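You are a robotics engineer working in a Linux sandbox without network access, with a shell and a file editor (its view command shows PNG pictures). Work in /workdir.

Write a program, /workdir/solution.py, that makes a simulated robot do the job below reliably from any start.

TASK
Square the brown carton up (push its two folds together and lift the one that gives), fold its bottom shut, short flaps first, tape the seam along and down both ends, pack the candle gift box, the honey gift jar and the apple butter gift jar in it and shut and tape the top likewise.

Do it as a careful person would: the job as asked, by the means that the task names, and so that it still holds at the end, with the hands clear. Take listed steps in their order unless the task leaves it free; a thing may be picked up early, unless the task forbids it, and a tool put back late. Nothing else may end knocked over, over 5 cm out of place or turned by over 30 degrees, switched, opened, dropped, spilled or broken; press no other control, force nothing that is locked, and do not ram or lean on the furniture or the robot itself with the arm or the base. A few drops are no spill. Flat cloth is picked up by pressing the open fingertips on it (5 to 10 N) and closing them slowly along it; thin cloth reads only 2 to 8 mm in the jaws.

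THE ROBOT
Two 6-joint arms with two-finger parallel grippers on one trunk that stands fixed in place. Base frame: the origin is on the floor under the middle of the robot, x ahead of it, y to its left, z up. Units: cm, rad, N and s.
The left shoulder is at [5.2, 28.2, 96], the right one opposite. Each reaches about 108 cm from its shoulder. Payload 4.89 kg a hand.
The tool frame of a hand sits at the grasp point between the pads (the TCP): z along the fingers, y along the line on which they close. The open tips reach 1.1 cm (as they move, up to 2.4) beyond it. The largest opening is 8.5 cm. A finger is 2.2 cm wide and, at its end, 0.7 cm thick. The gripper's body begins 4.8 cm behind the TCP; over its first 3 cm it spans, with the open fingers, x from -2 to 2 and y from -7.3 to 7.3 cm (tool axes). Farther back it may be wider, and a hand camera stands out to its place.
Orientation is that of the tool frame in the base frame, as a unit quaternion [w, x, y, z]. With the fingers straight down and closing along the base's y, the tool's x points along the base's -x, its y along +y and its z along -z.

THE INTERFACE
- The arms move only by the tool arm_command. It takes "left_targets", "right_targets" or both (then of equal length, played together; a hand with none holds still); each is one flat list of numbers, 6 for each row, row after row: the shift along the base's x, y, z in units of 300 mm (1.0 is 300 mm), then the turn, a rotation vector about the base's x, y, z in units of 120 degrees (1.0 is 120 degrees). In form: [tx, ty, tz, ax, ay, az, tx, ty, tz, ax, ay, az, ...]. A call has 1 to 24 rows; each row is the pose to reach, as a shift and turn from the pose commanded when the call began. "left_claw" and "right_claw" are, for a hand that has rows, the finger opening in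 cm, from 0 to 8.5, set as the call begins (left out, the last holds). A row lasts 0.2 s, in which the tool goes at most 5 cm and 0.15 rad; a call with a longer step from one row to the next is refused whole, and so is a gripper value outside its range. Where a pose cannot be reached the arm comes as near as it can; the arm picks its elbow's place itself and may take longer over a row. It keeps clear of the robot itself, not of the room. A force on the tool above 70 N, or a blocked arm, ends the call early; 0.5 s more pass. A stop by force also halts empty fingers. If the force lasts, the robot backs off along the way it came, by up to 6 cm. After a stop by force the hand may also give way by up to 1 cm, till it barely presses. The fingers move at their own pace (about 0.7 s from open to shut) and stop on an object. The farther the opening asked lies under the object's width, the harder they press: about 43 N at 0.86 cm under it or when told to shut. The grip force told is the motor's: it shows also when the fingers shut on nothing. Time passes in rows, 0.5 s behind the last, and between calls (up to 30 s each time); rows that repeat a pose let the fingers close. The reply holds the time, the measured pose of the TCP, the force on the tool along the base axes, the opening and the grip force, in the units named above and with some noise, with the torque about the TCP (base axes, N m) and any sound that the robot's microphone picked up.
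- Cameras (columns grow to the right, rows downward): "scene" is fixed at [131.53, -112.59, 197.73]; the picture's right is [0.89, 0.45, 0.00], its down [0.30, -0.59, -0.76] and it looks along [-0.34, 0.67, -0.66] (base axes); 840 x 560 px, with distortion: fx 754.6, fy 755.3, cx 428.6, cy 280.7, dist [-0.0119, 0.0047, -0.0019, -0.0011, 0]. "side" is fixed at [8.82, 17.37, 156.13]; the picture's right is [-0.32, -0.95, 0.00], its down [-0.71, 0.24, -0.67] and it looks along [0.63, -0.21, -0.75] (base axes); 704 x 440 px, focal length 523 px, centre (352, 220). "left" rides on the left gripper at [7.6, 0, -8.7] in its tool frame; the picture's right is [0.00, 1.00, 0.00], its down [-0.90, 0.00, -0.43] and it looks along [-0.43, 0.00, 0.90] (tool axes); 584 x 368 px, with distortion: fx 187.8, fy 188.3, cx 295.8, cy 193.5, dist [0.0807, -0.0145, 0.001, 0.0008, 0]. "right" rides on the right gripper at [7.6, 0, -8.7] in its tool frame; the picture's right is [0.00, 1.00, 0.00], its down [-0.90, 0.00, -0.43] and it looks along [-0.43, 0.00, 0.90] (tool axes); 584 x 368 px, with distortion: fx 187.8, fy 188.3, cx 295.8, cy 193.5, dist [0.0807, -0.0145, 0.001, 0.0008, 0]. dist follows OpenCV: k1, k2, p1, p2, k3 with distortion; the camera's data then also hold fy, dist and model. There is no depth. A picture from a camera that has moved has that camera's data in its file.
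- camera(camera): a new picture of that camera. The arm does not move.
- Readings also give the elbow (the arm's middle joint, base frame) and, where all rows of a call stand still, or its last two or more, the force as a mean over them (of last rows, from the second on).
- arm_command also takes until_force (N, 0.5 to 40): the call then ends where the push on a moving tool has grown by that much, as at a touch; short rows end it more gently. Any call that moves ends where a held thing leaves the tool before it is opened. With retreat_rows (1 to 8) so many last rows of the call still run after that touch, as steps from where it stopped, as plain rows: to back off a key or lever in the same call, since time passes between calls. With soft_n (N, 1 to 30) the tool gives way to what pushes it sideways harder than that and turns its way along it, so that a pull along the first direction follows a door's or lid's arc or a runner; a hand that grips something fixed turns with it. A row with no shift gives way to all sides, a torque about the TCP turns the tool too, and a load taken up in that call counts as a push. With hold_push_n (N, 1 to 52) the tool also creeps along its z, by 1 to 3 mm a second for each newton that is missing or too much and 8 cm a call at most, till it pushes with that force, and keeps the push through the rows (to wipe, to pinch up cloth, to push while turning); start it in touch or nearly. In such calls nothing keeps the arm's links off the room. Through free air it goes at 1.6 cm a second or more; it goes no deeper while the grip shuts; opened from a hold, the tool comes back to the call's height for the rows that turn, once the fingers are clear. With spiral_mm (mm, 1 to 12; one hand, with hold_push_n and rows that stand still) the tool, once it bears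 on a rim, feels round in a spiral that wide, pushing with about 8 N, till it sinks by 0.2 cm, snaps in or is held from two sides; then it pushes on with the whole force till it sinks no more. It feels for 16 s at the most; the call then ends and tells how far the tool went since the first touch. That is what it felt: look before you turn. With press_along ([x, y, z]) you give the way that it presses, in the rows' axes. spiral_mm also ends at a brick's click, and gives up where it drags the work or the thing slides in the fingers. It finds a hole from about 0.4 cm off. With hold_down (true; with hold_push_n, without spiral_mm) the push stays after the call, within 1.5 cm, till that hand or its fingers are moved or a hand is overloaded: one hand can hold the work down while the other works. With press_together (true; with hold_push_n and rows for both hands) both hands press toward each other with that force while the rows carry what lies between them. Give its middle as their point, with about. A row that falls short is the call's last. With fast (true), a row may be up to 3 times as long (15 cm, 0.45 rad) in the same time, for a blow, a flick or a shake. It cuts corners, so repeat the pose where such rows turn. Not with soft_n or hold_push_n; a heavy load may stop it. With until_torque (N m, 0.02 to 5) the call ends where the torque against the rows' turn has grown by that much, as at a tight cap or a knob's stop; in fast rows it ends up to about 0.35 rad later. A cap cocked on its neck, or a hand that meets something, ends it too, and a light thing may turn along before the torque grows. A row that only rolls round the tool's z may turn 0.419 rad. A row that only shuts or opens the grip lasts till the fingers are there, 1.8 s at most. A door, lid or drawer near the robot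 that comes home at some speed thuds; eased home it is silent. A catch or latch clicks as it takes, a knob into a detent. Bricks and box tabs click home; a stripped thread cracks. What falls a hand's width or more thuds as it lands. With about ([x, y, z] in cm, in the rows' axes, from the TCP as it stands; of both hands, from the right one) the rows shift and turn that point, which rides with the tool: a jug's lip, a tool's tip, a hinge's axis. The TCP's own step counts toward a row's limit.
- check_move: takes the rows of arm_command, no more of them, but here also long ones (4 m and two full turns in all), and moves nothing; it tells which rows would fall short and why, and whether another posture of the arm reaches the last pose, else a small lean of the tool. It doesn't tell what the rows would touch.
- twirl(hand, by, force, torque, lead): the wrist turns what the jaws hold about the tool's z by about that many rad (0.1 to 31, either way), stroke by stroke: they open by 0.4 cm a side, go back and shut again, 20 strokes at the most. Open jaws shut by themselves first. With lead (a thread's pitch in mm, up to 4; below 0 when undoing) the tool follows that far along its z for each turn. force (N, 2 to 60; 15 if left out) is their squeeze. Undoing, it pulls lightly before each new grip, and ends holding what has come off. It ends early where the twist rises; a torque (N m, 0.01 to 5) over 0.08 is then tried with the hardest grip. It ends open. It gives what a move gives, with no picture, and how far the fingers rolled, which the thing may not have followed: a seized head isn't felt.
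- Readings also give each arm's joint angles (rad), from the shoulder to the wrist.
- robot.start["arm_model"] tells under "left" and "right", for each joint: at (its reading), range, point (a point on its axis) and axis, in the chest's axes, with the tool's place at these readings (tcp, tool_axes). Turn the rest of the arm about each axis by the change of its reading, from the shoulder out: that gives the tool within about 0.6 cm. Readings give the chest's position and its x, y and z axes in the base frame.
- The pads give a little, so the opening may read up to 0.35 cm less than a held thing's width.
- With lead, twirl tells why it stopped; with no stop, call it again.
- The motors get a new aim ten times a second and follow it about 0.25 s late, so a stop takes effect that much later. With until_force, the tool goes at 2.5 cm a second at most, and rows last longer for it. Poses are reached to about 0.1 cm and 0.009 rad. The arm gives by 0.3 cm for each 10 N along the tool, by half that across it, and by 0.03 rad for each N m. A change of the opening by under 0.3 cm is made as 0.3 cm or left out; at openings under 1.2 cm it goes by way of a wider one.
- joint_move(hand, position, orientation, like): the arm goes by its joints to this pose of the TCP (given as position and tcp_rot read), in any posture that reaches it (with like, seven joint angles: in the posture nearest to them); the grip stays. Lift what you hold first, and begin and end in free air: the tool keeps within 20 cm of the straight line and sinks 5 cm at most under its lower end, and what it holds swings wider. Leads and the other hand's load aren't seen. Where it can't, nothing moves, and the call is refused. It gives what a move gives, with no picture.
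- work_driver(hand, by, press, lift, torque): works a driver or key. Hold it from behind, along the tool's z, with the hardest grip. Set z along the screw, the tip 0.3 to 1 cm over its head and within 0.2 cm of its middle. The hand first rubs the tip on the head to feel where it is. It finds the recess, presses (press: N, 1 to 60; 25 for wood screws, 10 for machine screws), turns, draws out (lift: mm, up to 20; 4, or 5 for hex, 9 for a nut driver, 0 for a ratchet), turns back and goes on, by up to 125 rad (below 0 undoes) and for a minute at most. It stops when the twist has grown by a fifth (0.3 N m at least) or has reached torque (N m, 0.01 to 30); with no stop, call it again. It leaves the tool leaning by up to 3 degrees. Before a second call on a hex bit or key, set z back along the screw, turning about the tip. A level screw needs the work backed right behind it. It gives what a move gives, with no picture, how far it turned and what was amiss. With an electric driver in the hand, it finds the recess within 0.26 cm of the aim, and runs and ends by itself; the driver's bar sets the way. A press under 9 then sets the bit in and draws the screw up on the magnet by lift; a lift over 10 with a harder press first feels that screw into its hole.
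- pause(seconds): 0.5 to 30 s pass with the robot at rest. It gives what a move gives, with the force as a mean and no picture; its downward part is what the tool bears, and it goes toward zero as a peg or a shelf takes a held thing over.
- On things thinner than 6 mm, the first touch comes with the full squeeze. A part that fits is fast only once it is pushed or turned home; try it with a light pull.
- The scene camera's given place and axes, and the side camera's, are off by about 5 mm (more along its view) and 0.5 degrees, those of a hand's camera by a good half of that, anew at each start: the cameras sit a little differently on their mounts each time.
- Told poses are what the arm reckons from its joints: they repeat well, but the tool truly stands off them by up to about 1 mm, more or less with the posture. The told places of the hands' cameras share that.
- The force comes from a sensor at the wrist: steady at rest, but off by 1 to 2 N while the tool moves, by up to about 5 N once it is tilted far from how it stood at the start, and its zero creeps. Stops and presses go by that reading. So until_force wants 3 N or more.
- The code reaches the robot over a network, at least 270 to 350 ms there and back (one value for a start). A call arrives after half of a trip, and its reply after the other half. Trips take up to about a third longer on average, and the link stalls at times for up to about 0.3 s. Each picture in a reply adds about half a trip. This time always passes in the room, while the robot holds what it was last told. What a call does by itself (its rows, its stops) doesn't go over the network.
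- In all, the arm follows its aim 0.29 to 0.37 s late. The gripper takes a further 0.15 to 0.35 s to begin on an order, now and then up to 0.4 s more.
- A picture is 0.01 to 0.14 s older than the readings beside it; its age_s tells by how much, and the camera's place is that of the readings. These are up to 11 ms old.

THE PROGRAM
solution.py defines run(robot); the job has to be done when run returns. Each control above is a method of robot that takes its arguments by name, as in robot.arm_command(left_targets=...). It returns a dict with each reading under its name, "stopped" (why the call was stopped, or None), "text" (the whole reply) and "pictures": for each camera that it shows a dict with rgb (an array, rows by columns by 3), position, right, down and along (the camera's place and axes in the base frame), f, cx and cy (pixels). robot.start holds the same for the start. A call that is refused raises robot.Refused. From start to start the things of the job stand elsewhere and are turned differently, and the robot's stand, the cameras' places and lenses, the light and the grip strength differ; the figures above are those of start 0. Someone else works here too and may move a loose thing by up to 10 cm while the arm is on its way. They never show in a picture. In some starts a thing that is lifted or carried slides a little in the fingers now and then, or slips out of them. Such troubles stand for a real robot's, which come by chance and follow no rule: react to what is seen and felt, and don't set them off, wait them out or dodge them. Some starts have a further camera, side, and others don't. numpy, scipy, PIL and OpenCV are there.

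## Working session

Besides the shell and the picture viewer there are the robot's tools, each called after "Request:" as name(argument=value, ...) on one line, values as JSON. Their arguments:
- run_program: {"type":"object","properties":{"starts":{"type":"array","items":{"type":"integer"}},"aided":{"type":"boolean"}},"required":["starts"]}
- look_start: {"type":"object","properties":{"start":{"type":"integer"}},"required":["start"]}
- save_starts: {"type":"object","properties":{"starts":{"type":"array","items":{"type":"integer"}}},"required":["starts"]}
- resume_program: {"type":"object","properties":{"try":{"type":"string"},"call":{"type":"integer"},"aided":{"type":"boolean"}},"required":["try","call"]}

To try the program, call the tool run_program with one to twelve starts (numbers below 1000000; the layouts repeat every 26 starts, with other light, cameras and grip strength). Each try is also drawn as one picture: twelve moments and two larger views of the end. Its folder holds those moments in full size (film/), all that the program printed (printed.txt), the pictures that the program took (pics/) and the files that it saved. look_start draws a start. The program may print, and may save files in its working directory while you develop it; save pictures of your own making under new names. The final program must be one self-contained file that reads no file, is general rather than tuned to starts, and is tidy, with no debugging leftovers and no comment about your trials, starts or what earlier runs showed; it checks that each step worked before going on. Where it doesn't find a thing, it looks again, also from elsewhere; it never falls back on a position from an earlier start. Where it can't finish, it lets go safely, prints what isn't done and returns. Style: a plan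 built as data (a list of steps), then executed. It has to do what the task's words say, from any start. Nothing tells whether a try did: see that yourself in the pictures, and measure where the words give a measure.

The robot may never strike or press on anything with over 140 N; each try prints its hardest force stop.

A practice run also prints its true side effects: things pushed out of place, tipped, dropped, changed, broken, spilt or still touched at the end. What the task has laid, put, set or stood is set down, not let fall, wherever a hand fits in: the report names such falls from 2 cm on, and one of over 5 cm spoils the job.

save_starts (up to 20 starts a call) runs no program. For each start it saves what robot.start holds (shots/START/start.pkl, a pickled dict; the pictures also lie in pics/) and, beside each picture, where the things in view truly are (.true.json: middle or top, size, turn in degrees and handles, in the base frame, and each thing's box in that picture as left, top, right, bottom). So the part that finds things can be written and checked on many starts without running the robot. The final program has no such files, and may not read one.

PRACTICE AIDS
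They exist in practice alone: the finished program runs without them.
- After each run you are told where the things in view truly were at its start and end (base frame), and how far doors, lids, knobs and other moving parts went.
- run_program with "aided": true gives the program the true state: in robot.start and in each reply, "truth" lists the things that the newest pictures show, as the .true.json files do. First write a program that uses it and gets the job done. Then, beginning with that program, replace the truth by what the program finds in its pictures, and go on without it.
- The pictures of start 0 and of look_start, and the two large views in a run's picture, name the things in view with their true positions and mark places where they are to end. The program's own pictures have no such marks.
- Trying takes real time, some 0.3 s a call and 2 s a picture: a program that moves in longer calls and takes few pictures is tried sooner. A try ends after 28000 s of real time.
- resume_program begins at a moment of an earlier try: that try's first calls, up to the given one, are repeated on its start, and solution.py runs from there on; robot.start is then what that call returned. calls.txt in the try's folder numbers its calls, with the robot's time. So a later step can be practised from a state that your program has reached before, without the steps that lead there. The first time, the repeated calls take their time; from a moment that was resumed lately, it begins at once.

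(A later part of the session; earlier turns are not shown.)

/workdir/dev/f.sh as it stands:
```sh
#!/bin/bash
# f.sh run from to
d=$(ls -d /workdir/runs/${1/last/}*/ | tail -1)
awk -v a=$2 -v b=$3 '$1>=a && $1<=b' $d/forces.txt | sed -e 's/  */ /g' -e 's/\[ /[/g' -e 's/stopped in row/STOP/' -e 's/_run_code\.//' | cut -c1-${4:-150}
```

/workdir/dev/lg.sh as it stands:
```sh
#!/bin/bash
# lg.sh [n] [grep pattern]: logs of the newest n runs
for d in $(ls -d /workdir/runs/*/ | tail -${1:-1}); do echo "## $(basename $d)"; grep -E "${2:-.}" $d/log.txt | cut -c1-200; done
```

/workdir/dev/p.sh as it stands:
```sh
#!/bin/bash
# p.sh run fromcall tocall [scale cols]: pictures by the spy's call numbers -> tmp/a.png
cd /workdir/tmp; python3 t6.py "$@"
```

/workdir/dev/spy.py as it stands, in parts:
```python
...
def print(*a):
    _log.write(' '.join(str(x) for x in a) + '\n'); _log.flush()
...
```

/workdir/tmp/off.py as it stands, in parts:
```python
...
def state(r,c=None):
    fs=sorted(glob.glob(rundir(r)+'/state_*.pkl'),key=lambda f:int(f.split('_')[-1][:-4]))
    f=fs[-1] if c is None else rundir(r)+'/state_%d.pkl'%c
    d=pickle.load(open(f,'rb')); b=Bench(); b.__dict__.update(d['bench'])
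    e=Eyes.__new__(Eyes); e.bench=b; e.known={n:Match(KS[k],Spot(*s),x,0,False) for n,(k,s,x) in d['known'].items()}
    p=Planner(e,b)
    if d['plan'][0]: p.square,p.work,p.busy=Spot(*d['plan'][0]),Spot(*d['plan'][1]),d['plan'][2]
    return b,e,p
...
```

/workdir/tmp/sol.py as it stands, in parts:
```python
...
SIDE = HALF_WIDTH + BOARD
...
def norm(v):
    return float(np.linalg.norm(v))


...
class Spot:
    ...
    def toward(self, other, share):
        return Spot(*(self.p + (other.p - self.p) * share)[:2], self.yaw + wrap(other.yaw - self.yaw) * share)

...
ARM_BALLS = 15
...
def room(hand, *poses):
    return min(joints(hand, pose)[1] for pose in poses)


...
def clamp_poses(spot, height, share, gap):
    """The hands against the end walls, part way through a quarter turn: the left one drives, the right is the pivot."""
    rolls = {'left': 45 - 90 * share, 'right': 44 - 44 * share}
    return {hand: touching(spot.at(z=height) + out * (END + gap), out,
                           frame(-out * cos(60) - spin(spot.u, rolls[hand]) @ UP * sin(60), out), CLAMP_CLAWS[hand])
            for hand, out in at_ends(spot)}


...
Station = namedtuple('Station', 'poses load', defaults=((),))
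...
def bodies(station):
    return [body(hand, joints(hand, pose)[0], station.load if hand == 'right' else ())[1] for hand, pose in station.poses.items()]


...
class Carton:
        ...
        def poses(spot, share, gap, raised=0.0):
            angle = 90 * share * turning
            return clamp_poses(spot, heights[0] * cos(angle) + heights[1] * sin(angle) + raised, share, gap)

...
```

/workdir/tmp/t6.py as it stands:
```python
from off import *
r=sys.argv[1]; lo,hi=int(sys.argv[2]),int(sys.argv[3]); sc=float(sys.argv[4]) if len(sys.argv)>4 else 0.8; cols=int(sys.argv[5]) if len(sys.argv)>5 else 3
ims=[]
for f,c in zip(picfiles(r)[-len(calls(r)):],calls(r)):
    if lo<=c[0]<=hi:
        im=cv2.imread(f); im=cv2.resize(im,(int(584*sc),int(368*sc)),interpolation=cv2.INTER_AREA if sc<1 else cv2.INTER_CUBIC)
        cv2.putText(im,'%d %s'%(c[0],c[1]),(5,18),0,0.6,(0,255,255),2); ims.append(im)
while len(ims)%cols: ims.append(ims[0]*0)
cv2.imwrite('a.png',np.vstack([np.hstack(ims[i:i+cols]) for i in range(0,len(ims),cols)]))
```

Request:
run_program(starts=[13,4,2,3,5,6], aided=true)

```text
start 13: the program ran to its end; ended at 340 s after 130 calls; force stops 0; side effects: none; picture: runs/054_start13/film.png
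truly, at the start (base frame, cm): brown carton middle [36.3, -54.7, 74.2], turned -90.0 degrees; candle gift box middle [60.2, -21.0, 75.6], turned -92.0 degrees; brown carton inside top [31.3, -54.7, 81.8], turned -90.0 degrees; honey gift jar middle [47.4, -32.5, 77.0], turned 12.0 degrees; apple butter gift jar middle [38.7, -28.5, 77.0], turned 140.0 degrees; brown carton left top flap middle [45.3, -51.2, 74.8], turned to 0.0 degrees (shut 90.0, open 0.0); brown carton front top flap middle [45.7, -54.8, 74.2], turned to 0.0 degrees (shut 90.0, open 0.0); brown carton back top flap middle [45.6, -69.8, 75.1], turned to 0.0 degrees (shut 90.0, open 0.0); brown carton left wall middle [36.3, -51.2, 74.8], turned to 2.0 degrees (shut 90.0, open 0.0); brown carton right top flap middle [45.2, -73.3, 74.4], turned to -0.0 degrees (shut 90.0, open 0.0); brown carton back wall middle [36.2, -69.7, 75.1], turned to 178.0 degrees (shut 90.0, open 0.0); brown carton right wall middle [36.2, -73.3, 74.4], turned to 2.0 degrees (shut 90.0, open 0.0); leaflet middle [87.2, -64.4, 87.3], turned -82.0 degrees; brown carton left bottom flap middle [27.3, -51.2, 74.8], turned to 0.0 degrees (shut 90.0, open 0.0); brown carton front bottom flap middle [26.9, -54.7, 74.2], turned to 0.0 degrees (shut 90.0, open 0.0); brown carton back bottom flap middle [26.9, -69.7, 75.1], turned to 0.0 degrees (shut 90.0, open 0.0)
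truly, at the end (base frame, cm): brown carton middle [43.6, -40.6, 74.2], turned -70.0 degrees; candle gift box middle [70.1, -12.1, 75.6], turned -30.0 degrees; brown carton inside top [38.9, -42.3, 81.8], turned -70.0 degrees; honey gift jar middle [56.1, -4.1, 77.0], turned 32.0 degrees; apple butter gift jar middle [38.0, -2.0, 77.0], turned 141.0 degrees; brown carton left wall middle [39.8, -30.1, 81.9], turned to 90.2 degrees (shut 90.0, open 0.0); brown carton back wall middle [43.6, -40.6, 89.5], turned to 89.8 degrees (shut 90.0, open 0.0); brown carton right wall middle [47.3, -51.1, 81.9], turned to 90.2 degrees (shut 90.0, open 0.0); brown carton left bottom flap middle [31.4, -33.1, 81.9], turned to -0.0 degrees (shut 90.0, open 0.0); brown carton back bottom flap middle [34.7, -43.7, 89.4], turned to 1.5 degrees (shut 90.0, open 0.0); brown carton right bottom flap middle [38.9, -54.2, 81.9], turned to -0.0 degrees (shut 90.0, open 0.0); brown carton left top flap middle [48.3, -27.1, 81.9], turned to -0.0 degrees (shut 90.0, open 0.0); brown carton right top flap middle [55.8, -48.1, 81.9], turned to -0.0 degrees (shut 90.0, open 0.0); brown carton back top flap middle [52.4, -37.4, 89.5], turned to 0.0 degrees (shut 90.0, open 0.0); brown carton front bottom flap middle [34.8, -43.8, 74.2], turned to 0.2 degrees (shut 90.0, open 0.0); red tape gun middle [47.2, -92.3, 76.9], turned 22.0 degrees
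truly, parts that move: brown carton left top flap turns from 90 (shut) to 0 (open) degrees: 0 at the start, 0 to 0 on the way, -0 at the end; brown carton front top flap turns from 90 (shut) to 0 (open) degrees: 0 at the start, 0 to 0.5 on the way, 0.5 at the end; brown carton back top flap turns from 90 (shut) to 0 (open) degrees: 0 at the start, 0 to 0 on the way, 0 at the end; brown carton left wall turns from 90 (shut) to 0 (open) degrees: 2 at the start, 2 to 133.5 on the way, 90.2 at the end; brown carton right top flap turns from 90 (shut) to 0 (open) degrees: -0 at the start, -0 to -0 on the way, -0 at the end; brown carton back wall turns from 90 (shut) to 0 (open) degrees: 178 at the start, 46.5 to 178 on the way, 89.8 at the end; brown carton right wall turns from 90 (shut) to 0 (open) degrees: 2 at the start, 2 to 133.5 on the way, 90.2 at the end; brown carton left bottom flap turns from 90 (shut) to 0 (open) degrees: 0 at the start, 0 to 0 on the way, -0 at the end

start 4: the program ran to its end; ended at 1124 s after 410 calls; force stops 0; side effects: none; picture: runs/054_start4/film.png
truly, at the start (base frame, cm): brown carton middle [38.5, -50.5, 74.2], turned -88.0 degrees; candle gift box middle [45.9, -13.2, 75.6], turned -161.0 degrees; brown carton inside top [33.5, -50.7, 81.8], turned -88.0 degrees; honey gift jar middle [47.9, -29.1, 77.0], turned 128.0 degrees; apple butter gift jar middle [35.1, -27.9, 77.0], turned 146.0 degrees; brown carton left wall middle [38.4, -47.0, 74.8], turned to 2.0 degrees (shut 90.0, open 0.0); brown carton left top flap middle [47.4, -46.7, 74.8], turned to 0.0 degrees (shut 90.0, open 0.0); brown carton front top flap middle [47.9, -50.2, 74.2], turned to 0.0 degrees (shut 90.0, open 0.0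); brown carton left bottom flap middle [29.4, -47.4, 74.8], turned to 0.0 degrees (shut 90.0, open 0.0); brown carton front bottom flap middle [29.1, -50.9, 74.2], turned to 0.0 degrees (shut 90.0, open 0.0); brown carton back wall middle [39.0, -65.5, 75.1], turned to 178.0 degrees (shut 90.0, open 0.0); brown carton back top flap middle [48.4, -65.2, 75.1], turned to 0.0 degrees (shut 90.0, open 0.0); brown carton back bottom flap middle [29.7, -65.9, 75.1], turned to 0.0 degrees (shut 90.0, open 0.0); brown carton right wall middle [39.2, -69.0, 74.4], turned to 2.0 degrees (shut 90.0, open 0.0); brown carton right top flap middle [48.1, -68.7, 74.4], turned to -0.0 degrees (shut 90.0, open 0.0); brown carton right bottom flap middle [30.2, -69.4, 74.4], turned to -0.0 degrees (shut 90.0, open 0.0)
truly, at the end (base frame, cm): brown carton middle [58.8, -11.7, 79.7], turned -53.0 degrees; candle gift box middle [56.3, -20.9, 76.3], turned -142.0 degrees; brown carton inside top [52.6, -16.3, 74.8], turned -53.0 degrees; honey gift jar middle [55.1, -13.9, 77.4], turned 66.0 degrees; apple butter gift jar middle [49.6, -18.0, 77.4], turned -179.0 degrees; brown carton left top flap middle [48.1, -10.3, 84.9], turned to 90.0 degrees (shut 90.0, open 0.0); brown carton right top flap middle [57.0, -22.1, 84.8], turned to 92.3 degrees (shut 90.0, open 0.0); brown carton left wall middle [45.9, -7.2, 79.7], turned to 90.7 degrees (shut 90.0, open 0.0); brown carton right wall middle [59.2, -25.2, 79.7], turned to 90.7 degrees (shut 90.0, open 0.0); brown carton back top flap middle [49.4, -18.4, 85.3], turned to 90.3 degrees (shut 90.0, open 0.0); brown carton front top flap middle [55.7, -14.0, 85.3], turned to 89.8 degrees (shut 90.0, open 0.0); brown carton left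 bottom flap middle [48.1, -10.3, 74.5], turned to 89.7 degrees (shut 90.0, open 0.0); brown carton right bottom flap middle [57.0, -22.1, 74.5], turned to 89.7 degrees (shut 90.0, open 0.0); brown carton back wall middle [46.3, -20.7, 79.7], turned to 89.3 degrees (shut 90.0, open 0.0); brown carton back bottom flap middle [49.4, -18.4, 74.2], turned to 90.0 degrees (shut 90.0, open 0.0); brown carton front bottom flap middle [55.7, -14.0, 74.2], turned to 90.0 degrees (shut 90.0, open 0.0)
truly, parts that move: brown carton left wall turns from 90 (shut) to 0 (open) degrees: 2 at the start, 2 to 134.1 on the way, 90.7 at the end; brown carton left top flap turns from 90 (shut) to 0 (open) degrees: 0 at the start, 0 to 147.4 on the way, 90 at the end; brown carton front top flap turns from 90 (shut) to 0 (open) degrees: 0 at the start, -80.3 to 90.3 on the way, 89.8 at the end; brown carton left bottom flap turns from 90 (shut) to 0 (open) degrees: 0 at the start, 0 to 146.2 on the way, 89.7 at the end; brown carton front bottom flap turns from 90 (shut) to 0 (open) degrees: 0 at the start, 0 to 90.4 on the way, 90 at the end; brown carton back wall turns from 90 (shut) to 0 (open) degrees: 178 at the start, 45.9 to 178 on the way, 89.3 at the end; brown carton back top flap turns from 90 (shut) to 0 (open) degrees: 0 at the start, -78.6 to 90.3 on the way, 90.3 at the end; brown carton back bottom flap turns from 90 (shut) to 0 (open) degrees: 0 at the start, 0 to 90.3 on the way, 90 at the end

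start 2: the program ran to its end; ended at 1086 s after 409 calls; force stops 0; side effects: none; picture: runs/054_start2/film.png
truly, at the start (base frame, cm): brown carton middle [79.5, -13.8, 74.2], turned -35.0 degrees; candle gift box middle [69.3, 11.3, 75.6], turned 137.0 degrees; brown carton inside top [76.6, -17.8, 81.8], turned -35.0 degrees; honey gift jar middle [56.4, -12.6, 77.0], turned 9.0 degrees; apple butter gift jar middle [65.1, 0.4, 77.0], turned -51.0 degrees; brown carton left bottom flap middle [71.4, -19.1, 74.8], turned to 0.0 degrees (shut 90.0, open 0.0); brown carton front bottom flap middle [74.0, -21.4, 74.2], turned to 0.0 degrees (shut 90.0, open 0.0); brown carton back bottom flap middle [86.3, -30.1, 75.1], turned to 0.0 degrees (shut 90.0, open 0.0); brown carton left wall middle [76.6, -11.7, 74.8], turned to 2.0 degrees (shut 90.0, open 0.0); brown carton right bottom flap middle [89.3, -31.8, 74.4], turned to -0.0 degrees (shut 90.0, open 0.0); brown carton back wall middle [91.7, -22.4, 75.1], turned to 178.0 degrees (shut 90.0, open 0.0); brown carton right wall middle [94.6, -24.5, 74.4], turned to 2.0 degrees (shut 90.0, open 0.0); brown carton left top flap middle [81.8, -4.4, 74.8], turned to 0.0 degrees (shut 90.0, open 0.0); brown carton front top flap middle [84.9, -6.1, 74.2], turned to 0.0 degrees (shut 90.0, open 0.0)
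truly, at the end (base frame, cm): brown carton middle [72.7, -2.8, 79.7], turned -43.0 degrees; candle gift box middle [71.9, -11.9, 76.3], turned -132.0 degrees; brown carton inside top [67.5, -8.4, 74.8], turned -43.0 degrees; honey gift jar middle [69.4, -5.3, 77.4], turned 97.0 degrees; apple butter gift jar middle [64.7, -10.5, 77.4], turned -164.0 degrees; brown carton right top flap middle [72.9, -13.6, 84.9], turned to 90.0 degrees (shut 90.0, open 0.0); brown carton left top flap middle [62.2, -3.5, 84.7], turned to 92.6 degrees (shut 90.0, open 0.0); brown carton right wall middle [75.8, -16.2, 79.7], turned to 88.7 degrees (shut 90.0, open 0.0); brown carton left wall middle [59.4, -0.9, 79.7], turned to 88.7 degrees (shut 90.0, open 0.0); brown carton back top flap middle [65.1, -11.5, 85.3], turned to 90.1 degrees (shut 90.0, open 0.0); brown carton front top flap middle [70.1, -5.6, 85.3], turned to 90.3 degrees (shut 90.0, open 0.0); brown carton right bottom flap middle [72.9, -13.6, 74.5], turned to 89.7 degrees (shut 90.0, open 0.0); brown carton left bottom flap middle [62.2, -3.5, 74.5], turned to 89.7 degrees (shut 90.0, open 0.0); brown carton back wall middle [62.5, -14.3, 79.7], turned to 91.3 degrees (shut 90.0, open 0.0); brown carton back bottom flap middle [65.1, -11.5, 74.2], turned to 90.0 degrees (shut 90.0, open 0.0); brown carton front bottom flap middle [70.1, -5.6, 74.2], turned to 90.0 degrees (shut 90.0, open 0.0)
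truly, parts that move: brown carton left bottom flap turns from 90 (shut) to 0 (open) degrees: 0 at the start, 0 to 147.2 on the way, 89.7 at the end; brown carton front bottom flap turns from 90 (shut) to 0 (open) degrees: 0 at the start, 0 to 90.4 on the way, 90 at the end; brown carton back bottom flap turns from 90 (shut) to 0 (open) degrees: 0 at the start, 0 to 90.4 on the way, 90 at the end; brown carton left wall turns from 90 (shut) to 0 (open) degrees: 2 at the start, 2 to 133.7 on the way, 88.7 at the end; brown carton right bottom flap turns from 90 (shut) to 0 (open) degrees: -0 at the start, -0.1 to 152.9 on the way, 89.7 at the end; brown carton back wall turns from 90 (shut) to 0 (open) degrees: 178 at the start, 46.3 to 178 on the way, 91.3 at the end; brown carton right wall turns from 90 (shut) to 0 (open) degrees: 2 at the start, 2 to 133.7 on the way, 88.7 at the end; brown carton left top flap turns from 90 (shut) to 0 (open) degrees: 0 at the start, 0 to 152.4 on the way, 92.6 at the end

start 3: the program ran to its end; ended at 1093 s after 403 calls; force stops 0; side effects: none; picture: runs/054_start3/film.png
truly, at the start (base frame, cm): candle gift box middle [68.0, 12.2, 75.6], turned -175.0 degrees; brown carton inside top [81.7, -7.7, 81.8], turned -108.0 degrees; honey gift jar middle [62.3, -10.5, 77.0], turned 165.0 degrees; apple butter gift jar middle [47.4, 0.1, 77.0], turned -125.0 degrees; brown carton right bottom flap middle [72.0, -23.9, 74.4], turned to -0.0 degrees (shut 90.0, open 0.0); brown carton back bottom flap middle [72.7, -20.5, 75.1], turned to 0.0 degrees (shut 90.0, open 0.0); brown carton right wall middle [80.5, -26.8, 74.4], turned to 2.0 degrees (shut 90.0, open 0.0); brown carton back wall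 middle [81.6, -23.4, 75.1], turned to 178.0 degrees (shut 90.0, open 0.0); brown carton front bottom flap middle [77.5, -6.3, 74.2], turned to 0.0 degrees (shut 90.0, open 0.0); brown carton right top flap middle [89.1, -29.6, 74.4], turned to -0.0 degrees (shut 90.0, open 0.0); brown carton back top flap middle [90.6, -26.4, 75.1], turned to 0.0 degrees (shut 90.0, open 0.0); brown carton left bottom flap middle [79.0, -3.0, 74.8], turned to 0.0 degrees (shut 90.0, open 0.0)
truly, at the end (base frame, cm): brown carton middle [72.5, -2.7, 79.7], turned -43.0 degrees; candle gift box middle [71.7, -11.8, 76.3], turned -132.0 degrees; brown carton inside top [67.2, -8.3, 74.8], turned -43.0 degrees; honey gift jar middle [69.2, -5.1, 77.4], turned -107.0 degrees; apple butter gift jar middle [64.3, -10.5, 77.4], turned 143.0 degrees; brown carton right top flap middle [72.6, -13.4, 84.9], turned to 90.0 degrees (shut 90.0, open 0.0); brown carton left top flap middle [62.0, -3.3, 84.8], turned to 91.3 degrees (shut 90.0, open 0.0); brown carton right wall middle [75.4, -16.0, 79.7], turned to 89.1 degrees (shut 90.0, open 0.0); brown carton left wall middle [59.1, -0.7, 79.7], turned to 89.1 degrees (shut 90.0, open 0.0); brown carton back top flap middle [64.7, -11.2, 85.3], turned to 90.3 degrees (shut 90.0, open 0.0); brown carton front top flap middle [69.9, -5.5, 85.3], turned to 90.3 degrees (shut 90.0, open 0.0); brown carton left bottom flap middle [62.0, -3.3, 74.5], turned to 89.7 degrees (shut 90.0, open 0.0); brown carton back wall middle [62.1, -14.0, 79.7], turned to 90.9 degrees (shut 90.0, open 0.0); brown carton back bottom flap middle [64.7, -11.2, 74.2], turned to 90.0 degrees (shut 90.0, open 0.0); brown carton front bottom flap middle [69.9, -5.5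, 74.2], turned to 90.0 degrees (shut 90.0, open 0.0)
truly, parts that move: brown carton right bottom flap turns from 90 (shut) to 0 (open) degrees: -0 at the start, -0 to 150.4 on the way, 89.7 at the end; brown carton back bottom flap turns from 90 (shut) to 0 (open) degrees: 0 at the start, 0 to 90.3 on the way, 90 at the end; brown carton right wall turns from 90 (shut) to 0 (open) degrees: 2 at the start, 2 to 132.6 on the way, 89.1 at the end; brown carton back wall turns from 90 (shut) to 0 (open) degrees: 178 at the start, 47.4 to 178 on the way, 90.9 at the end; brown carton front bottom flap turns from 90 (shut) to 0 (open) degrees: 0 at the start, 0 to 90.4 on the way, 90 at the end; brown carton right top flap turns from 90 (shut) to 0 (open) degrees: -0 at the start, -0 to 147.3 on the way, 90 at the end; brown carton back top flap turns from 90 (shut) to 0 (open) degrees: 0 at the start, -79.3 to 90.3 on the way, 90.3 at the end; brown carton left bottom flap turns from 90 (shut) to 0 (open) degrees: 0 at the start, 0 to 149 on the way, 89.7 at the end

start 5: the program ran to its end; ended at 1076 s after 398 calls; force stops 0; side effects: none; picture: runs/054_start5/film.png
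truly, at the start (base frame, cm): brown carton middle [74.1, -10.1, 74.2], turned -44.0 degrees; candle gift box middle [66.8, 16.4, 75.6], turned -161.0 degrees; brown carton inside top [70.6, -13.6, 81.8], turned -44.0 degrees; honey gift jar middle [70.0, 31.6, 77.0], turned 102.0 degrees; apple butter gift jar middle [50.4, 12.0, 77.0], turned -52.0 degrees; brown carton left bottom flap middle [65.3, -14.1, 74.8], turned to 0.0 degrees (shut 90.0, open 0.0); brown carton front bottom flap middle [67.5, -16.8, 74.2], turned to 0.0 degrees (shut 90.0, open 0.0); brown carton back bottom flap middle [78.2, -27.3, 75.1], turned to 0.0 degrees (shut 90.0, open 0.0); brown carton left wall middle [71.6, -7.6, 74.8], turned to 2.0 degrees (shut 90.0, open 0.0); brown carton right bottom flap middle [81.0, -29.5, 74.4], turned to -0.0 degrees (shut 90.0, open 0.0); brown carton back wall middle [84.8, -20.6, 75.1], turned to 178.0 degrees (shut 90.0, open 0.0); brown carton right wall middle [87.3, -23.0, 74.4], turned to 2.0 degrees (shut 90.0, open 0.0); brown carton left top flap middle [77.8, -1.2, 74.8], turned to 0.0 degrees (shut 90.0, open 0.0); brown carton front top flap middle [80.6, -3.4, 74.2], turned to 0.0 degrees (shut 90.0, open 0.0)
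truly, at the end (base frame, cm): brown carton middle [73.5, 2.1, 79.7], turned -46.0 degrees; candle gift box middle [71.7, -7.6, 76.3], turned -135.0 degrees; brown carton inside top [67.9, -3.2, 74.8], turned -46.0 degrees; honey gift jar middle [69.8, -0.6, 77.4], turned 146.0 degrees; apple butter gift jar middle [65.1, -5.1, 77.4], turned -167.0 degrees; brown carton left top flap middle [62.9, 2.1, 84.8], turned to 91.1 degrees (shut 90.0, open 0.0); brown carton right top flap middle [73.0, -8.6, 84.8], turned to 91.0 degrees (shut 90.0, open 0.0); brown carton left wall middle [60.2, 4.9, 79.7], turned to 89.5 degrees (shut 90.0, open 0.0); brown carton right wall middle [75.6, -11.3, 79.7], turned to 89.5 degrees (shut 90.0, open 0.0); brown carton front top flap middle [70.7, -0.5, 85.3], turned to 90.4 degrees (shut 90.0, open 0.0); brown carton back top flap middle [65.2, -5.9, 85.3], turned to 90.3 degrees (shut 90.0, open 0.0); brown carton left bottom flap middle [62.9, 2.1, 74.5], turned to 89.7 degrees (shut 90.0, open 0.0); brown carton right bottom flap middle [73.0, -8.6, 74.5], turned to 89.7 degrees (shut 90.0, open 0.0); brown carton back wall middle [62.4, -8.6, 79.7], turned to 90.5 degrees (shut 90.0, open 0.0); brown carton front bottom flap middle [70.7, -0.5, 74.2], turned to 90.0 degrees (shut 90.0, open 0.0); brown carton back bottom flap middle [65.2, -5.9, 74.2], turned to 90.0 degrees (shut 90.0, open 0.0)
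truly, parts that move: brown carton left bottom flap turns from 90 (shut) to 0 (open) degrees: 0 at the start, 0 to 147.9 on the way, 89.7 at the end; brown carton front bottom flap turns from 90 (shut) to 0 (open) degrees: 0 at the start, 0 to 90.3 on the way, 90 at the end; brown carton back bottom flap turns from 90 (shut) to 0 (open) degrees: 0 at the start, 0 to 90.4 on the way, 90 at the end; brown carton left wall turns from 90 (shut) to 0 (open) degrees: 2 at the start, 2 to 133.4 on the way, 89.5 at the end; brown carton right bottom flap turns from 90 (shut) to 0 (open) degrees: -0 at the start, -0 to 155.1 on the way, 89.7 at the end; brown carton back wall turns from 90 (shut) to 0 (open) degrees: 178 at the start, 46.6 to 178 on the way, 90.5 at the end; brown carton right wall turns from 90 (shut) to 0 (open) degrees: 2 at the start, 2 to 133.4 on the way, 89.5 at the end; brown carton left top flap turns from 90 (shut) to 0 (open) degrees: 0 at the start, 0 to 150 on the way, 91.1 at the end

start 6: the program ran to its end; ended at 1158 s after 425 calls; force stops 0; side effects: none; picture: runs/054_start6/film.png
truly, at the start (base frame, cm): brown carton middle [79.3, -7.2, 74.2], turned 62.0 degrees; candle gift box middle [59.8, 24.4, 75.6], turned 75.0 degrees; brown carton inside top [83.7, -9.6, 81.8], turned 62.0 degrees; honey gift jar middle [61.4, 6.6, 77.0], turned 134.0 degrees; apple butter gift jar middle [52.7, 15.2, 77.0], turned -134.0 degrees; brown carton back top flap middle [78.2, 10.5, 75.1], turned to 0.0 degrees (shut 90.0, open 0.0); brown carton right top flap middle [80.2, 13.4, 74.4], turned to -0.0 degrees (shut 90.0, open 0.0); brown carton left wall middle [77.6, -10.3, 74.8], turned to 2.0 degrees (shut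 90.0, open 0.0); brown carton left top flap middle [69.7, -6.0, 74.8], turned to 0.0 degrees (shut 90.0, open 0.0); brown carton left bottom flap middle [85.6, -14.6, 74.8], turned to 0.0 degrees (shut 90.0, open 0.0); brown carton back wall middle [86.4, 6.0, 75.1], turned to 178.0 degrees (shut 90.0, open 0.0); brown carton front top flap middle [71.1, -2.7, 74.2], turned to 0.0 degrees (shut 90.0, open 0.0); brown carton front bottom flap middle [87.6, -11.7, 74.2], turned to 0.0 degrees (shut 90.0, open 0.0)
truly, at the end (base frame, cm): brown carton middle [74.2, 0.2, 79.7], turned -46.0 degrees; candle gift box middle [72.7, -9.4, 76.3], turned 45.0 degrees; brown carton inside top [68.6, -5.1, 74.8], turned -46.0 degrees; honey gift jar middle [70.4, -2.3, 77.4], turned -160.0 degrees; apple butter gift jar middle [65.5, -7.4, 77.4], turned 111.0 degrees; brown carton right top flap middle [73.8, -10.5, 84.9], turned to 89.8 degrees (shut 90.0, open 0.0); brown carton left top flap middle [63.6, 0.2, 84.8], turned to 91.0 degrees (shut 90.0, open 0.0); brown carton right wall middle [76.4, -13.2, 79.7], turned to 89.2 degrees (shut 90.0, open 0.0); brown carton left wall middle [60.9, 2.9, 79.7], turned to 89.2 degrees (shut 90.0, open 0.0); brown carton back top flap middle [66.0, -7.9, 85.3], turned to 90.0 degrees (shut 90.0, open 0.0); brown carton front top flap middle [71.4, -2.4, 85.3], turned to 90.1 degrees (shut 90.0, open 0.0); brown carton left bottom flap middle [63.6, 0.2, 74.5], turned to 89.7 degrees (shut 90.0, open 0.0); brown carton back wall middle [63.2, -10.5, 79.7], turned to 90.8 degrees (shut 90.0, open 0.0); brown carton back bottom flap middle [66.0, -7.9, 74.2], turned to 90.0 degrees (shut 90.0, open 0.0); brown carton front bottom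 flap middle [71.4, -2.4, 74.2], turned to 90.0 degrees (shut 90.0, open 0.0); red tape gun middle [112.7, -31.8, 76.9], turned 20.0 degrees
truly, parts that move: brown carton back top flap turns from 90 (shut) to 0 (open) degrees: 0 at the start, -79.2 to 90.3 on the way, 90 at the end; brown carton right top flap turns from 90 (shut) to 0 (open) degrees: -0 at the start, -0.1 to 147.8 on the way, 89.8 at the end; brown carton left wall turns from 90 (shut) to 0 (open) degrees: 2 at the start, 2 to 134.3 on the way, 89.2 at the end; brown carton left top flap turns from 90 (shut) to 0 (open) degrees: 0 at the start, 0 to 150 on the way, 91 at the end; brown carton left bottom flap turns from 90 (shut) to 0 (open) degrees: 0 at the start, 0 to 148.7 on the way, 89.7 at the end; brown carton back wall turns from 90 (shut) to 0 (open) degrees: 178 at the start, 45.7 to 178 on the way, 90.8 at the end; brown carton front top flap turns from 90 (shut) to 0 (open) degrees: 0 at the start, -80 to 90.3 on the way, 90.1 at the end; brown carton front bottom flap turns from 90 (shut) to 0 (open) degrees: 0 at the start, 0 to 90.3 on the way, 90 at the end
```

```bash
cd /workdir; dev/lg.sh 6 '^[^ =]|!!|force|square .*work|seek' | grep -v "heard: snap'\|seek 10 " | cut -c1-170
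```

```text
## 054_start13
   square 39 -57 -91 m4.0 work 50 -31 -45 m4.0
   !! 95 turn.carry ['stopped in row 12 (left hand): the arm was blocked (arm near the other arm); the commanded pose is now the mea']
turn it bottom up: an arm was stopped: stopped in row 12 (left hand): the arm was blocked (arm near the other arm); the commanded pose is now the measured one
   !! 112 turn.carry ['right hand out of reach, approached as far as the arm can: row 2 (row 2: the arm would meet the other arm; sho', 'stopped in row 2 (left hand): the
turn it bottom up: an arm was stopped: stopped in row 2 (left hand): the arm was blocked (arm near the other arm); the commanded pose is now the measured one
   !! 125 turn.carry ['left hand out of reach, approached as far as the arm can: row 9 (row 9: the arm would meet the other arm; shor']
   !! 126 turn.carry ['left hand out of reach, approached as far as the arm can: row 1 (row 1: the arm would meet the other arm; shor']
turn it bottom up: a pose was out of reach
Not done: turn it bottom up; fold the short bottom flaps; fold the long bottom flaps; tape the bottom; lay the carton on its side; stand it on its bottom; spread the long
## 054_start2
   square 86 -18 -65 m4.0 work 68 -8 -41 m3.9
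clear the way: a hand met something on its way
   seek 21 candle gift box True
The carton is packed and taped.
## 054_start3
   square 84 -17 -77 m3.8 work 67 -8 -42 m4.1
   !! 32 set_aside.pick ['stopped in row 2 (left hand): the held thing left the tool; the commanded pose is now the measured one']
clear the way: the left hand lost what it held
The carton is packed and taped.
## 054_start4
   square 49 -42 -94 m3.5 work 53 -16 -53 m3.8
clear the way: a hand met something on its way
   seek 20 apple butter gift jar True
   !! 42 set_aside.pick ['stopped in row 2 (right hand): the held thing left the tool; the commanded pose is now the measured one']
clear the way: the right hand lost what it held
   !! 404 put_back.travel ['stopped in row 21 (right hand): the held thing left the tool; the commanded pose is now the measured one']
tape the top: the right hand lost what it held
The carton is packed and taped.
## 054_start5
   square 78 -7 -45 m3.9 work 68 -2 -42 m2.2
   !! 130 gauge.travel ['stopped in row 4 (right hand): the held thing left the tool; the commanded pose is now the measured one']
tape the bottom: the right hand lost what it held
The carton is packed and taped.
## 054_start6
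   square 79 -3 -53 m4.1 work 69 -5 -45 m2.2
   seek 237 carton False
   seek 244 carton True
The carton is packed and taped.
```

```bash
cd /workdir; f() { dev/f.sh $1 $2 $3 190 | cut -c1-135; }; f 054_start4 15 18; f 054_start4 41 43; f 054_start4 402 405; tail -7 runs/054_start4/log.txt | cut -c1-120; echo; f 054_start5 126 131; grep -A6 'lost' runs/054_start5/log.txt | cut -c1-100; echo; f 054_start2 15 19; grep -B3 -A5 'met some' runs/054_start2/log.txt| cut -c1-100; echo; grep -B5 -A6 'seek 237' runs/054_start6/log.txt | cut -c1-120; f 054_start13 92 97; dev/p.sh 054_start6 225 247 0.6 5
```

```text
15 35 pick.approach l [-0.9 -22.3 6.4] F[0 -1 2] w8.6 g0 r [22.3 -14.4 34. ] F[0 0 0] w8.5 g0 STOP 14 (left hand): the force on the too
16 38 let_go.back_off l [-0.9 -22.3 18.4] F[0 0 0] w8.5 g0 r [22.3 -14.4 34. ] F[0 0 0] w8.5 g0 
17 39 pick.travel l [-0.9 -22.3 18.4] F[0 0 0] w8.5 g0 r [22.3 -14.4 34. ] F[0 0 0] w8.5 g0 
18 41 inspect.travel l [-1. -22.3 15.3] F[0 0 0] w8.5 g0 r [22.3 -14.3 34. ] F[0 0 0] w8.5 g0 
41 88 pick.grip l [-44.8 36.2 34. ] F[0 0 0] w8.5 g0 r [7.4 -12.5 5.3] F[0 0 0] w5.3 g18 
42 90 set_aside.pick l [-44.8 36.2 34. ] F[1 0 0] w8.5 g0 r [7.3 -12.6 8.2] F[0 0 0] w4.8 g0 STOP 2 (right hand): the held thing left t
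43 93 let_go.back_off l [-44.8 36.2 34. ] F[0 0 0] w8.5 g0 r [7.3 -12.6 20.3] F[0 0 0] w4.8 g0 
402 1096 tape.lay_strip l [-4.8 18.1 22.7] F[-1 -2 -1] w0.0 g21 r [20.2 -1.8 37.2] F[-1 1 -2] w2.2 g26 
403 1102 put_back.travel l [-4.8 18.1 22.7] F[-1 -2 -1] w0.0 g22 r [47.1 -33.9 26.8] F[-1 1 -3] w2.2 g26 
404 1107 put_back.travel l [-4.8 18.1 22.7] F[-1 -2 -1] w0.0 g21 r [49.5 -56.2 8.6] F[-1 1 2] w0.0 g22 STOP 21 (right hand): the held t
405 1110 let_go.back_off l [-4.8 18.1 32. ] F[-1 -2 -1] w0.0 g21 r [49.5 -56.2 8.6] F[-1 1 1] w0.0 g21 
   see 349 upright 52.2 -16.7 -53 [90, 90, 52, 56] s0.82 err -0.2 0.6 -1 [89, 92, 53, 53]
   !! 398 tape.lay_strip ['heard: snap']
   !! 404 put_back.travel ['stopped in row 21 (right hand): the held thing left the tool; the commanded pose is now the 
tape the top: the right hand lost what it held
   see 410 upright 52.4 -16.6 -52 [90, 90, 90, 90] s0.83 err -0.2 0.4 -1 [90, 92, 90, 90]
   tape 0.69 [0.57 0.49]
The carton is packed and taped.

127 365 tape.take l [-19.1 -0.4 30.1] F[0 -1 -1] w8.5 g0 r [48.9 3.1 7.3] F[-1 -2 -4] w2.2 g36 
128 367 inspect.travel l [-19.2 -0.1 30.2] F[0 -1 0] w8.5 g0 r [48.9 3.1 7.3] F[-1 -1 -5] w2.2 g36 
130 369 gauge.travel l [-19.2 -0.1 30.2] F[0 -1 0] w8.5 g0 r [46.1 3.3 10. ] F[-1 -1 0] w0.0 g29 STOP 4 (right hand): the held thing le
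131 371 let_go.back_off l [-19.2 -0.1 32. ] F[-1 -1 -1] w8.5 g0 r [46.1 3.3 10. ] F[-1 -1 0] w0.0 g29 
tape the bottom: the right hand lost what it held
   see 136 botup 67.9 -2.9 -43 [84, 77, 56, 51] s0.75 err -0.1 0.3 -0 [90, 94, 53, 53]
   tape 0.29 [0.01 0.02]
   see 138 tape g 104.4 -35.2 29  s0.75 err -0.8 -0.6 1
   see 140 tape g 104.6 -36.1 30  s0.70 err -0.5 0.3 0
   see 147 botup 68.3 -2.9 -42 [78, 52, 56, 26] s0.75 err -0.5 0.0 -1 [90, 94, 53, 53]
   !! 195 tape.lay_strip ['heard: snap']

15 36 pick.approach l [-10.2 15.7 4.3] F[1 -1 2] w8.6 g0 r [12.5 -33.9 34. ] F[0 0 0] w8.5 g0 STOP 14 (left hand): the force on the too
16 38 let_go.back_off l [-10.2 15.6 16.2] F[0 0 0] w8.5 g0 r [12.5 -33.9 34. ] F[0 0 0] w8.5 g0 
17 40 pick.travel l [-10.2 15.6 16.2] F[0 0 0] w8.5 g0 r [12.4 -33.9 34. ] F[0 0 0] w8.5 g0 
18 45 inspect.travel l [-13.9 15.8 13.3] F[0 0 0] w8.5 g0 r [12.4 -33.9 34. ] F[0 0 0] w8.5 g0 
19 47 inspect.travel l [-14.1 15.7 13.2] F[0 0 0] w8.5 g0 r [12.4 -33.9 34. ] F[1 0 0] w8.5 g0 
   square 86 -18 -65 m4.0 work 68 -8 -41 m3.9
== clear the way call 10 t 10
   see 13 candle 69.0 11.6 -43  s0.53 err 0.4 -0.0 0
clear the way: a hand met something on its way
   see 21 candle 75.4 14.6 -40  s0.50 err -0.3 -0.1 0
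   seek 21 candle gift box True
   see 24 candle 74.8 14.9 -40  s0.53 err 0.4 -0.0 -0
   see 35 candle 70.0 26.0 0  s0.54 err 0.3 0.0 0
   see 38 honey  56.1 -12.4 0  s0.79 err 0.3 -0.2 0

   !! 210 tape.lay_strip ['heard: snap']
   see 223 botup 67.9 -5.1 -42 [90, 1, 90, 90] s0.57 err 0.3 0.5 -2 [90, 91, 90, 90]
   tape 0.61 [0.51 0.46]
== lay the carton on its side call 223 t 597
   see 226 botup 68.0 -5.1 -41 [90, 70, 90, 68] s0.75 err 0.3 0.4 -2 [90, 91, 90, 90]
   seek 237 carton False
   see 244 lying 69.0 -5.1 -46  s0.52 err -0.1 0.3 1
   seek 244 carton True
   see 247 lying 68.5 -5.0 -44  s0.45 err 0.3 0.6 -2
== stand it on its bottom call 247 t 652
   see 250 lying 68.5 -4.9 -44  s0.46 err 0.4 0.6 -2
   see 260 upright 68.6 -5.0 -44 [48, 10, 0, 0] s0.72 err 0.3 0.4 -2 [0, 0, 0, 1]
92 226 carry.travel l [-10.7 -7.2 16.9] F[1 -1 2] w6.0 g0 r [16.2 -33.6 17.3] F[-3 -1 -2] w0.0 g31 
93 230 carry.approach l [-8.8 -9. 9. ] F[0 0 2] w6.0 g0 r [14.6 -31.9 9.3] F[-3 -1 -1] w0.0 g30 
94 233 turn.carry l [-6.5 -11.1 9. ] F[-7 7 2] w6.0 g1 r [12.4 -29.9 9.4] F[5 -8 -1] w0.0 g28 
95 236 turn.carry l [-10.3 -6.5 10.4] F[-2 1 -1] w6.0 g0 r [13.8 -17.9 11. ] F[0 -1 -1] w0.0 g28 STOP 12 (left hand): the arm was block
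96 238 turn.carry l [-11.1 -6.2 8.9] F[1 0 0] w6.0 g0 r [14.6 -18.3 9.5] F[-2 -1 -2] w0.0 g30 
97 241 turn.carry l [-15.7 -4. 18.8] F[1 0 0] w6.0 g0 r [19.1 -20.5 19.5] F[-2 -1 -2] w0.0 g30 
```

View /workdir/tmp/a.png

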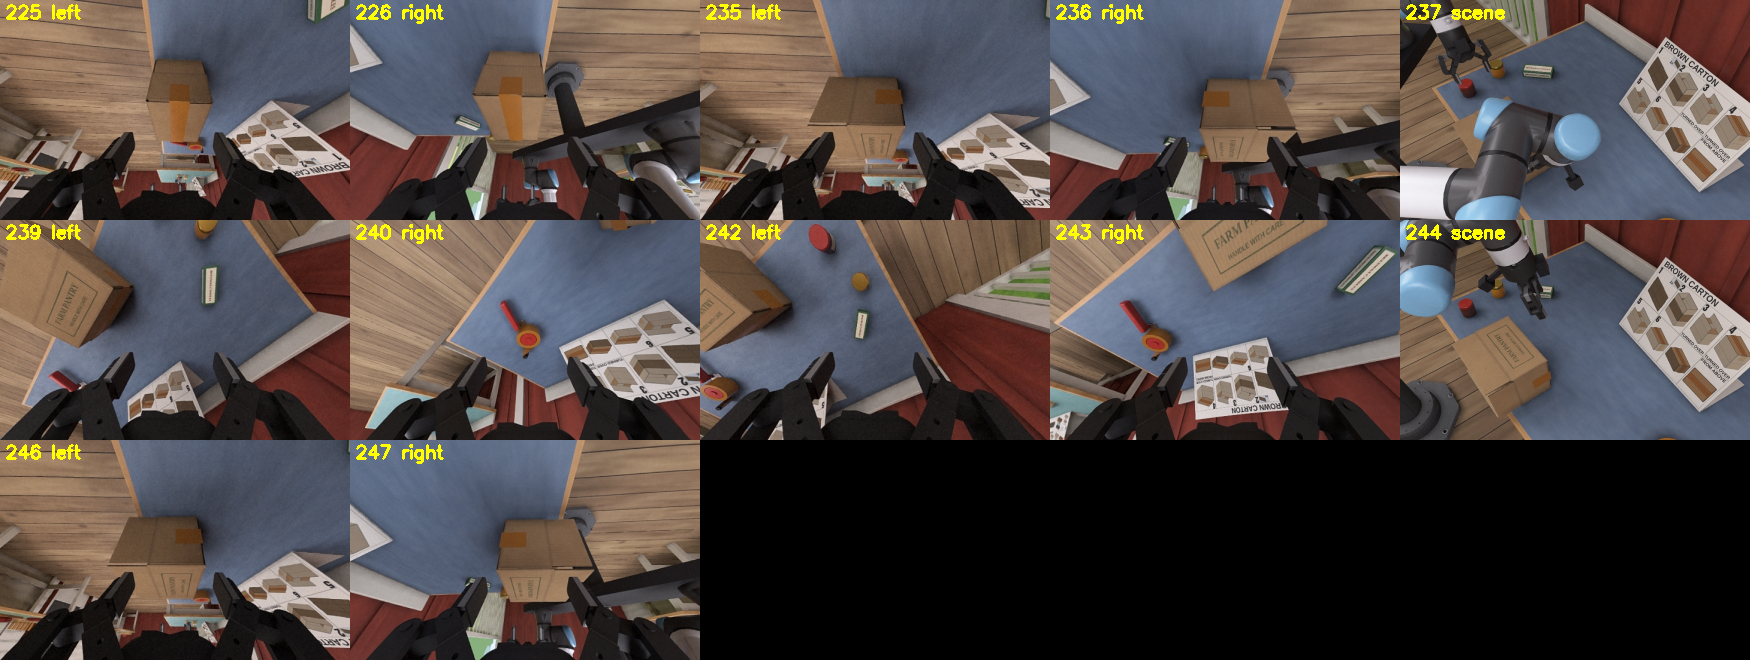

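```bash
cd /workdir/tmp; grep -E "see|!!" ../runs/054_start13/log.txt | tail -9 | cut -c1-250; cat > t10.py <<'E'
from off import *
b,e,p=state('054_start13')
start=e.known['carton'].spot; print(start.p,start.yaw)
def gaps(poses):
    A,B=bodies(Station(poses)); d=np.linalg.norm(A[:,None,:3]-B[None,:,:3],axis=2)-A[:,None,3]-B[None,:,3]-3
    d[ARM_BALLS:,ARM_BALLS:]=99
    i,j=np.unravel_index(d.argmin(),d.shape); return '%.1f(%d,%d) r%.1f'%(d.min(),i,j,min(room(h,q) for h,q in poses.items()))
for s in np.linspace(0,1,11):
    sp=start.toward(p.work,s)
    print('%.1f'%s,sp.p[:2].round(),round(sp.yaw),[gaps(clamp_poses(sp,SIDE+1.5,sh,g)) for sh,g in ((0,3),(0,-0.35),(0.25,-0.35),(0.5,-0.35),(1,-0.35))])
E
python3 t10.py
```

```text
   see 87 tube 38.6 -47.9 -90 [91] s0.63 err -0.1 0.2 -0 wall 90.2
   see 90 tube 38.6 -47.8 -89 [90] s0.64 err -0.0 0.2 -2 wall 90.2
   !! 95 turn.carry ['stopped in row 12 (left hand): the arm was blocked (arm near the other arm); the commanded pose is now the mea']
   see 103 tube 43.7 -40.8 -71 [90] s0.72 err 5.0 -7.0 -20 wall 89.8
   see 106 tube 43.5 -40.6 -68 [90] s0.70 err 5.0 -7.0 -23 wall 89.8
   !! 112 turn.carry ['right hand out of reach, approached as far as the arm can: row 2 (row 2: the arm would meet the other arm; sho', 'stopped in row 2 (left hand): the arm was blocked (arm near the other arm); the commanded pose is now the meas']
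   see 120 tube 43.4 -40.6 -68 [90] s0.70 err 4.9 -7.0 -23 wall 90.2
   !! 125 turn.carry ['left hand out of reach, approached as far as the arm can: row 9 (row 9: the arm would meet the other arm; shor']
   !! 126 turn.carry ['left hand out of reach, approached as far as the arm can: row 1 (row 1: the arm would meet the other arm; shor']
[ 38.61528635 -47.93823398  74.        ] -90.5
0.0 [ 39. -48.] -90 ['16.4(15,0) r6.6', '12.6(15,0) r6.3', '10.0(15,0) r0.4', '13.7(15,0) r0.2', '21.8(22,0) r9.0']
0.1 [ 40. -46.] -86 ['15.8(15,0) r6.2', '12.2(15,0) r5.9', '9.8(15,0) r0.1', '13.7(15,0) r0.4', '21.9(22,0) r9.1']
0.2 [ 41. -45.] -81 ['15.2(15,0) r5.7', '11.6(15,0) r5.4', '9.6(15,0) r-0.2', '13.7(15,0) r0.6', '22.0(22,0) r9.1']
0.3 [ 42. -43.] -77 ['14.5(15,0) r5.3', '11.1(15,0) r5.0', '9.3(15,0) r-0.5', '13.7(15,0) r0.8', '22.1(22,0) r9.1']
0.4 [ 43. -41.] -72 ['13.7(15,0) r5.0', '10.4(15,0) r4.6', '8.9(15,0) r-0.8', '13.5(15,0) r0.9', '22.2(22,0) r9.0']
0.5 [ 44. -40.] -68 ['12.8(15,0) r4.7', '9.6(15,0) r4.3', '8.4(15,0) r-0.9', '13.4(15,0) r0.9', '22.2(22,0) r8.9']
0.6 [ 45. -38.] -63 ['11.8(15,0) r4.5', '8.8(15,0) r4.1', '7.9(15,0) r-1.0', '13.1(15,0) r0.9', '22.2(22,0) r8.8']
0.7 [ 46. -36.] -59 ['10.7(15,0) r4.4', '7.9(15,0) r4.0', '7.3(15,0) r-1.0', '12.7(15,0) r0.9', '22.1(22,0) r8.6']
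0.8 [ 48. -35.] -54 ['9.5(15,0) r4.3', '6.9(15,0) r4.0', '6.5(15,0) r-1.0', '12.3(15,0) r0.7', '22.0(22,0) r8.3']
0.9 [ 49. -33.] -50 ['8.2(15,0) r4.4', '5.9(15,0) r4.0', '5.8(15,0) r-0.8', '11.8(15,0) r0.5', '21.9(22,0) r8.0']
1.0 [ 50. -31.] -45 ['6.8(15,0) r4.5', '4.8(15,0) r4.2', '4.9(15,0) r-0.6', '11.2(15,0) r0.2', '21.7(22,0) r7.6']
```

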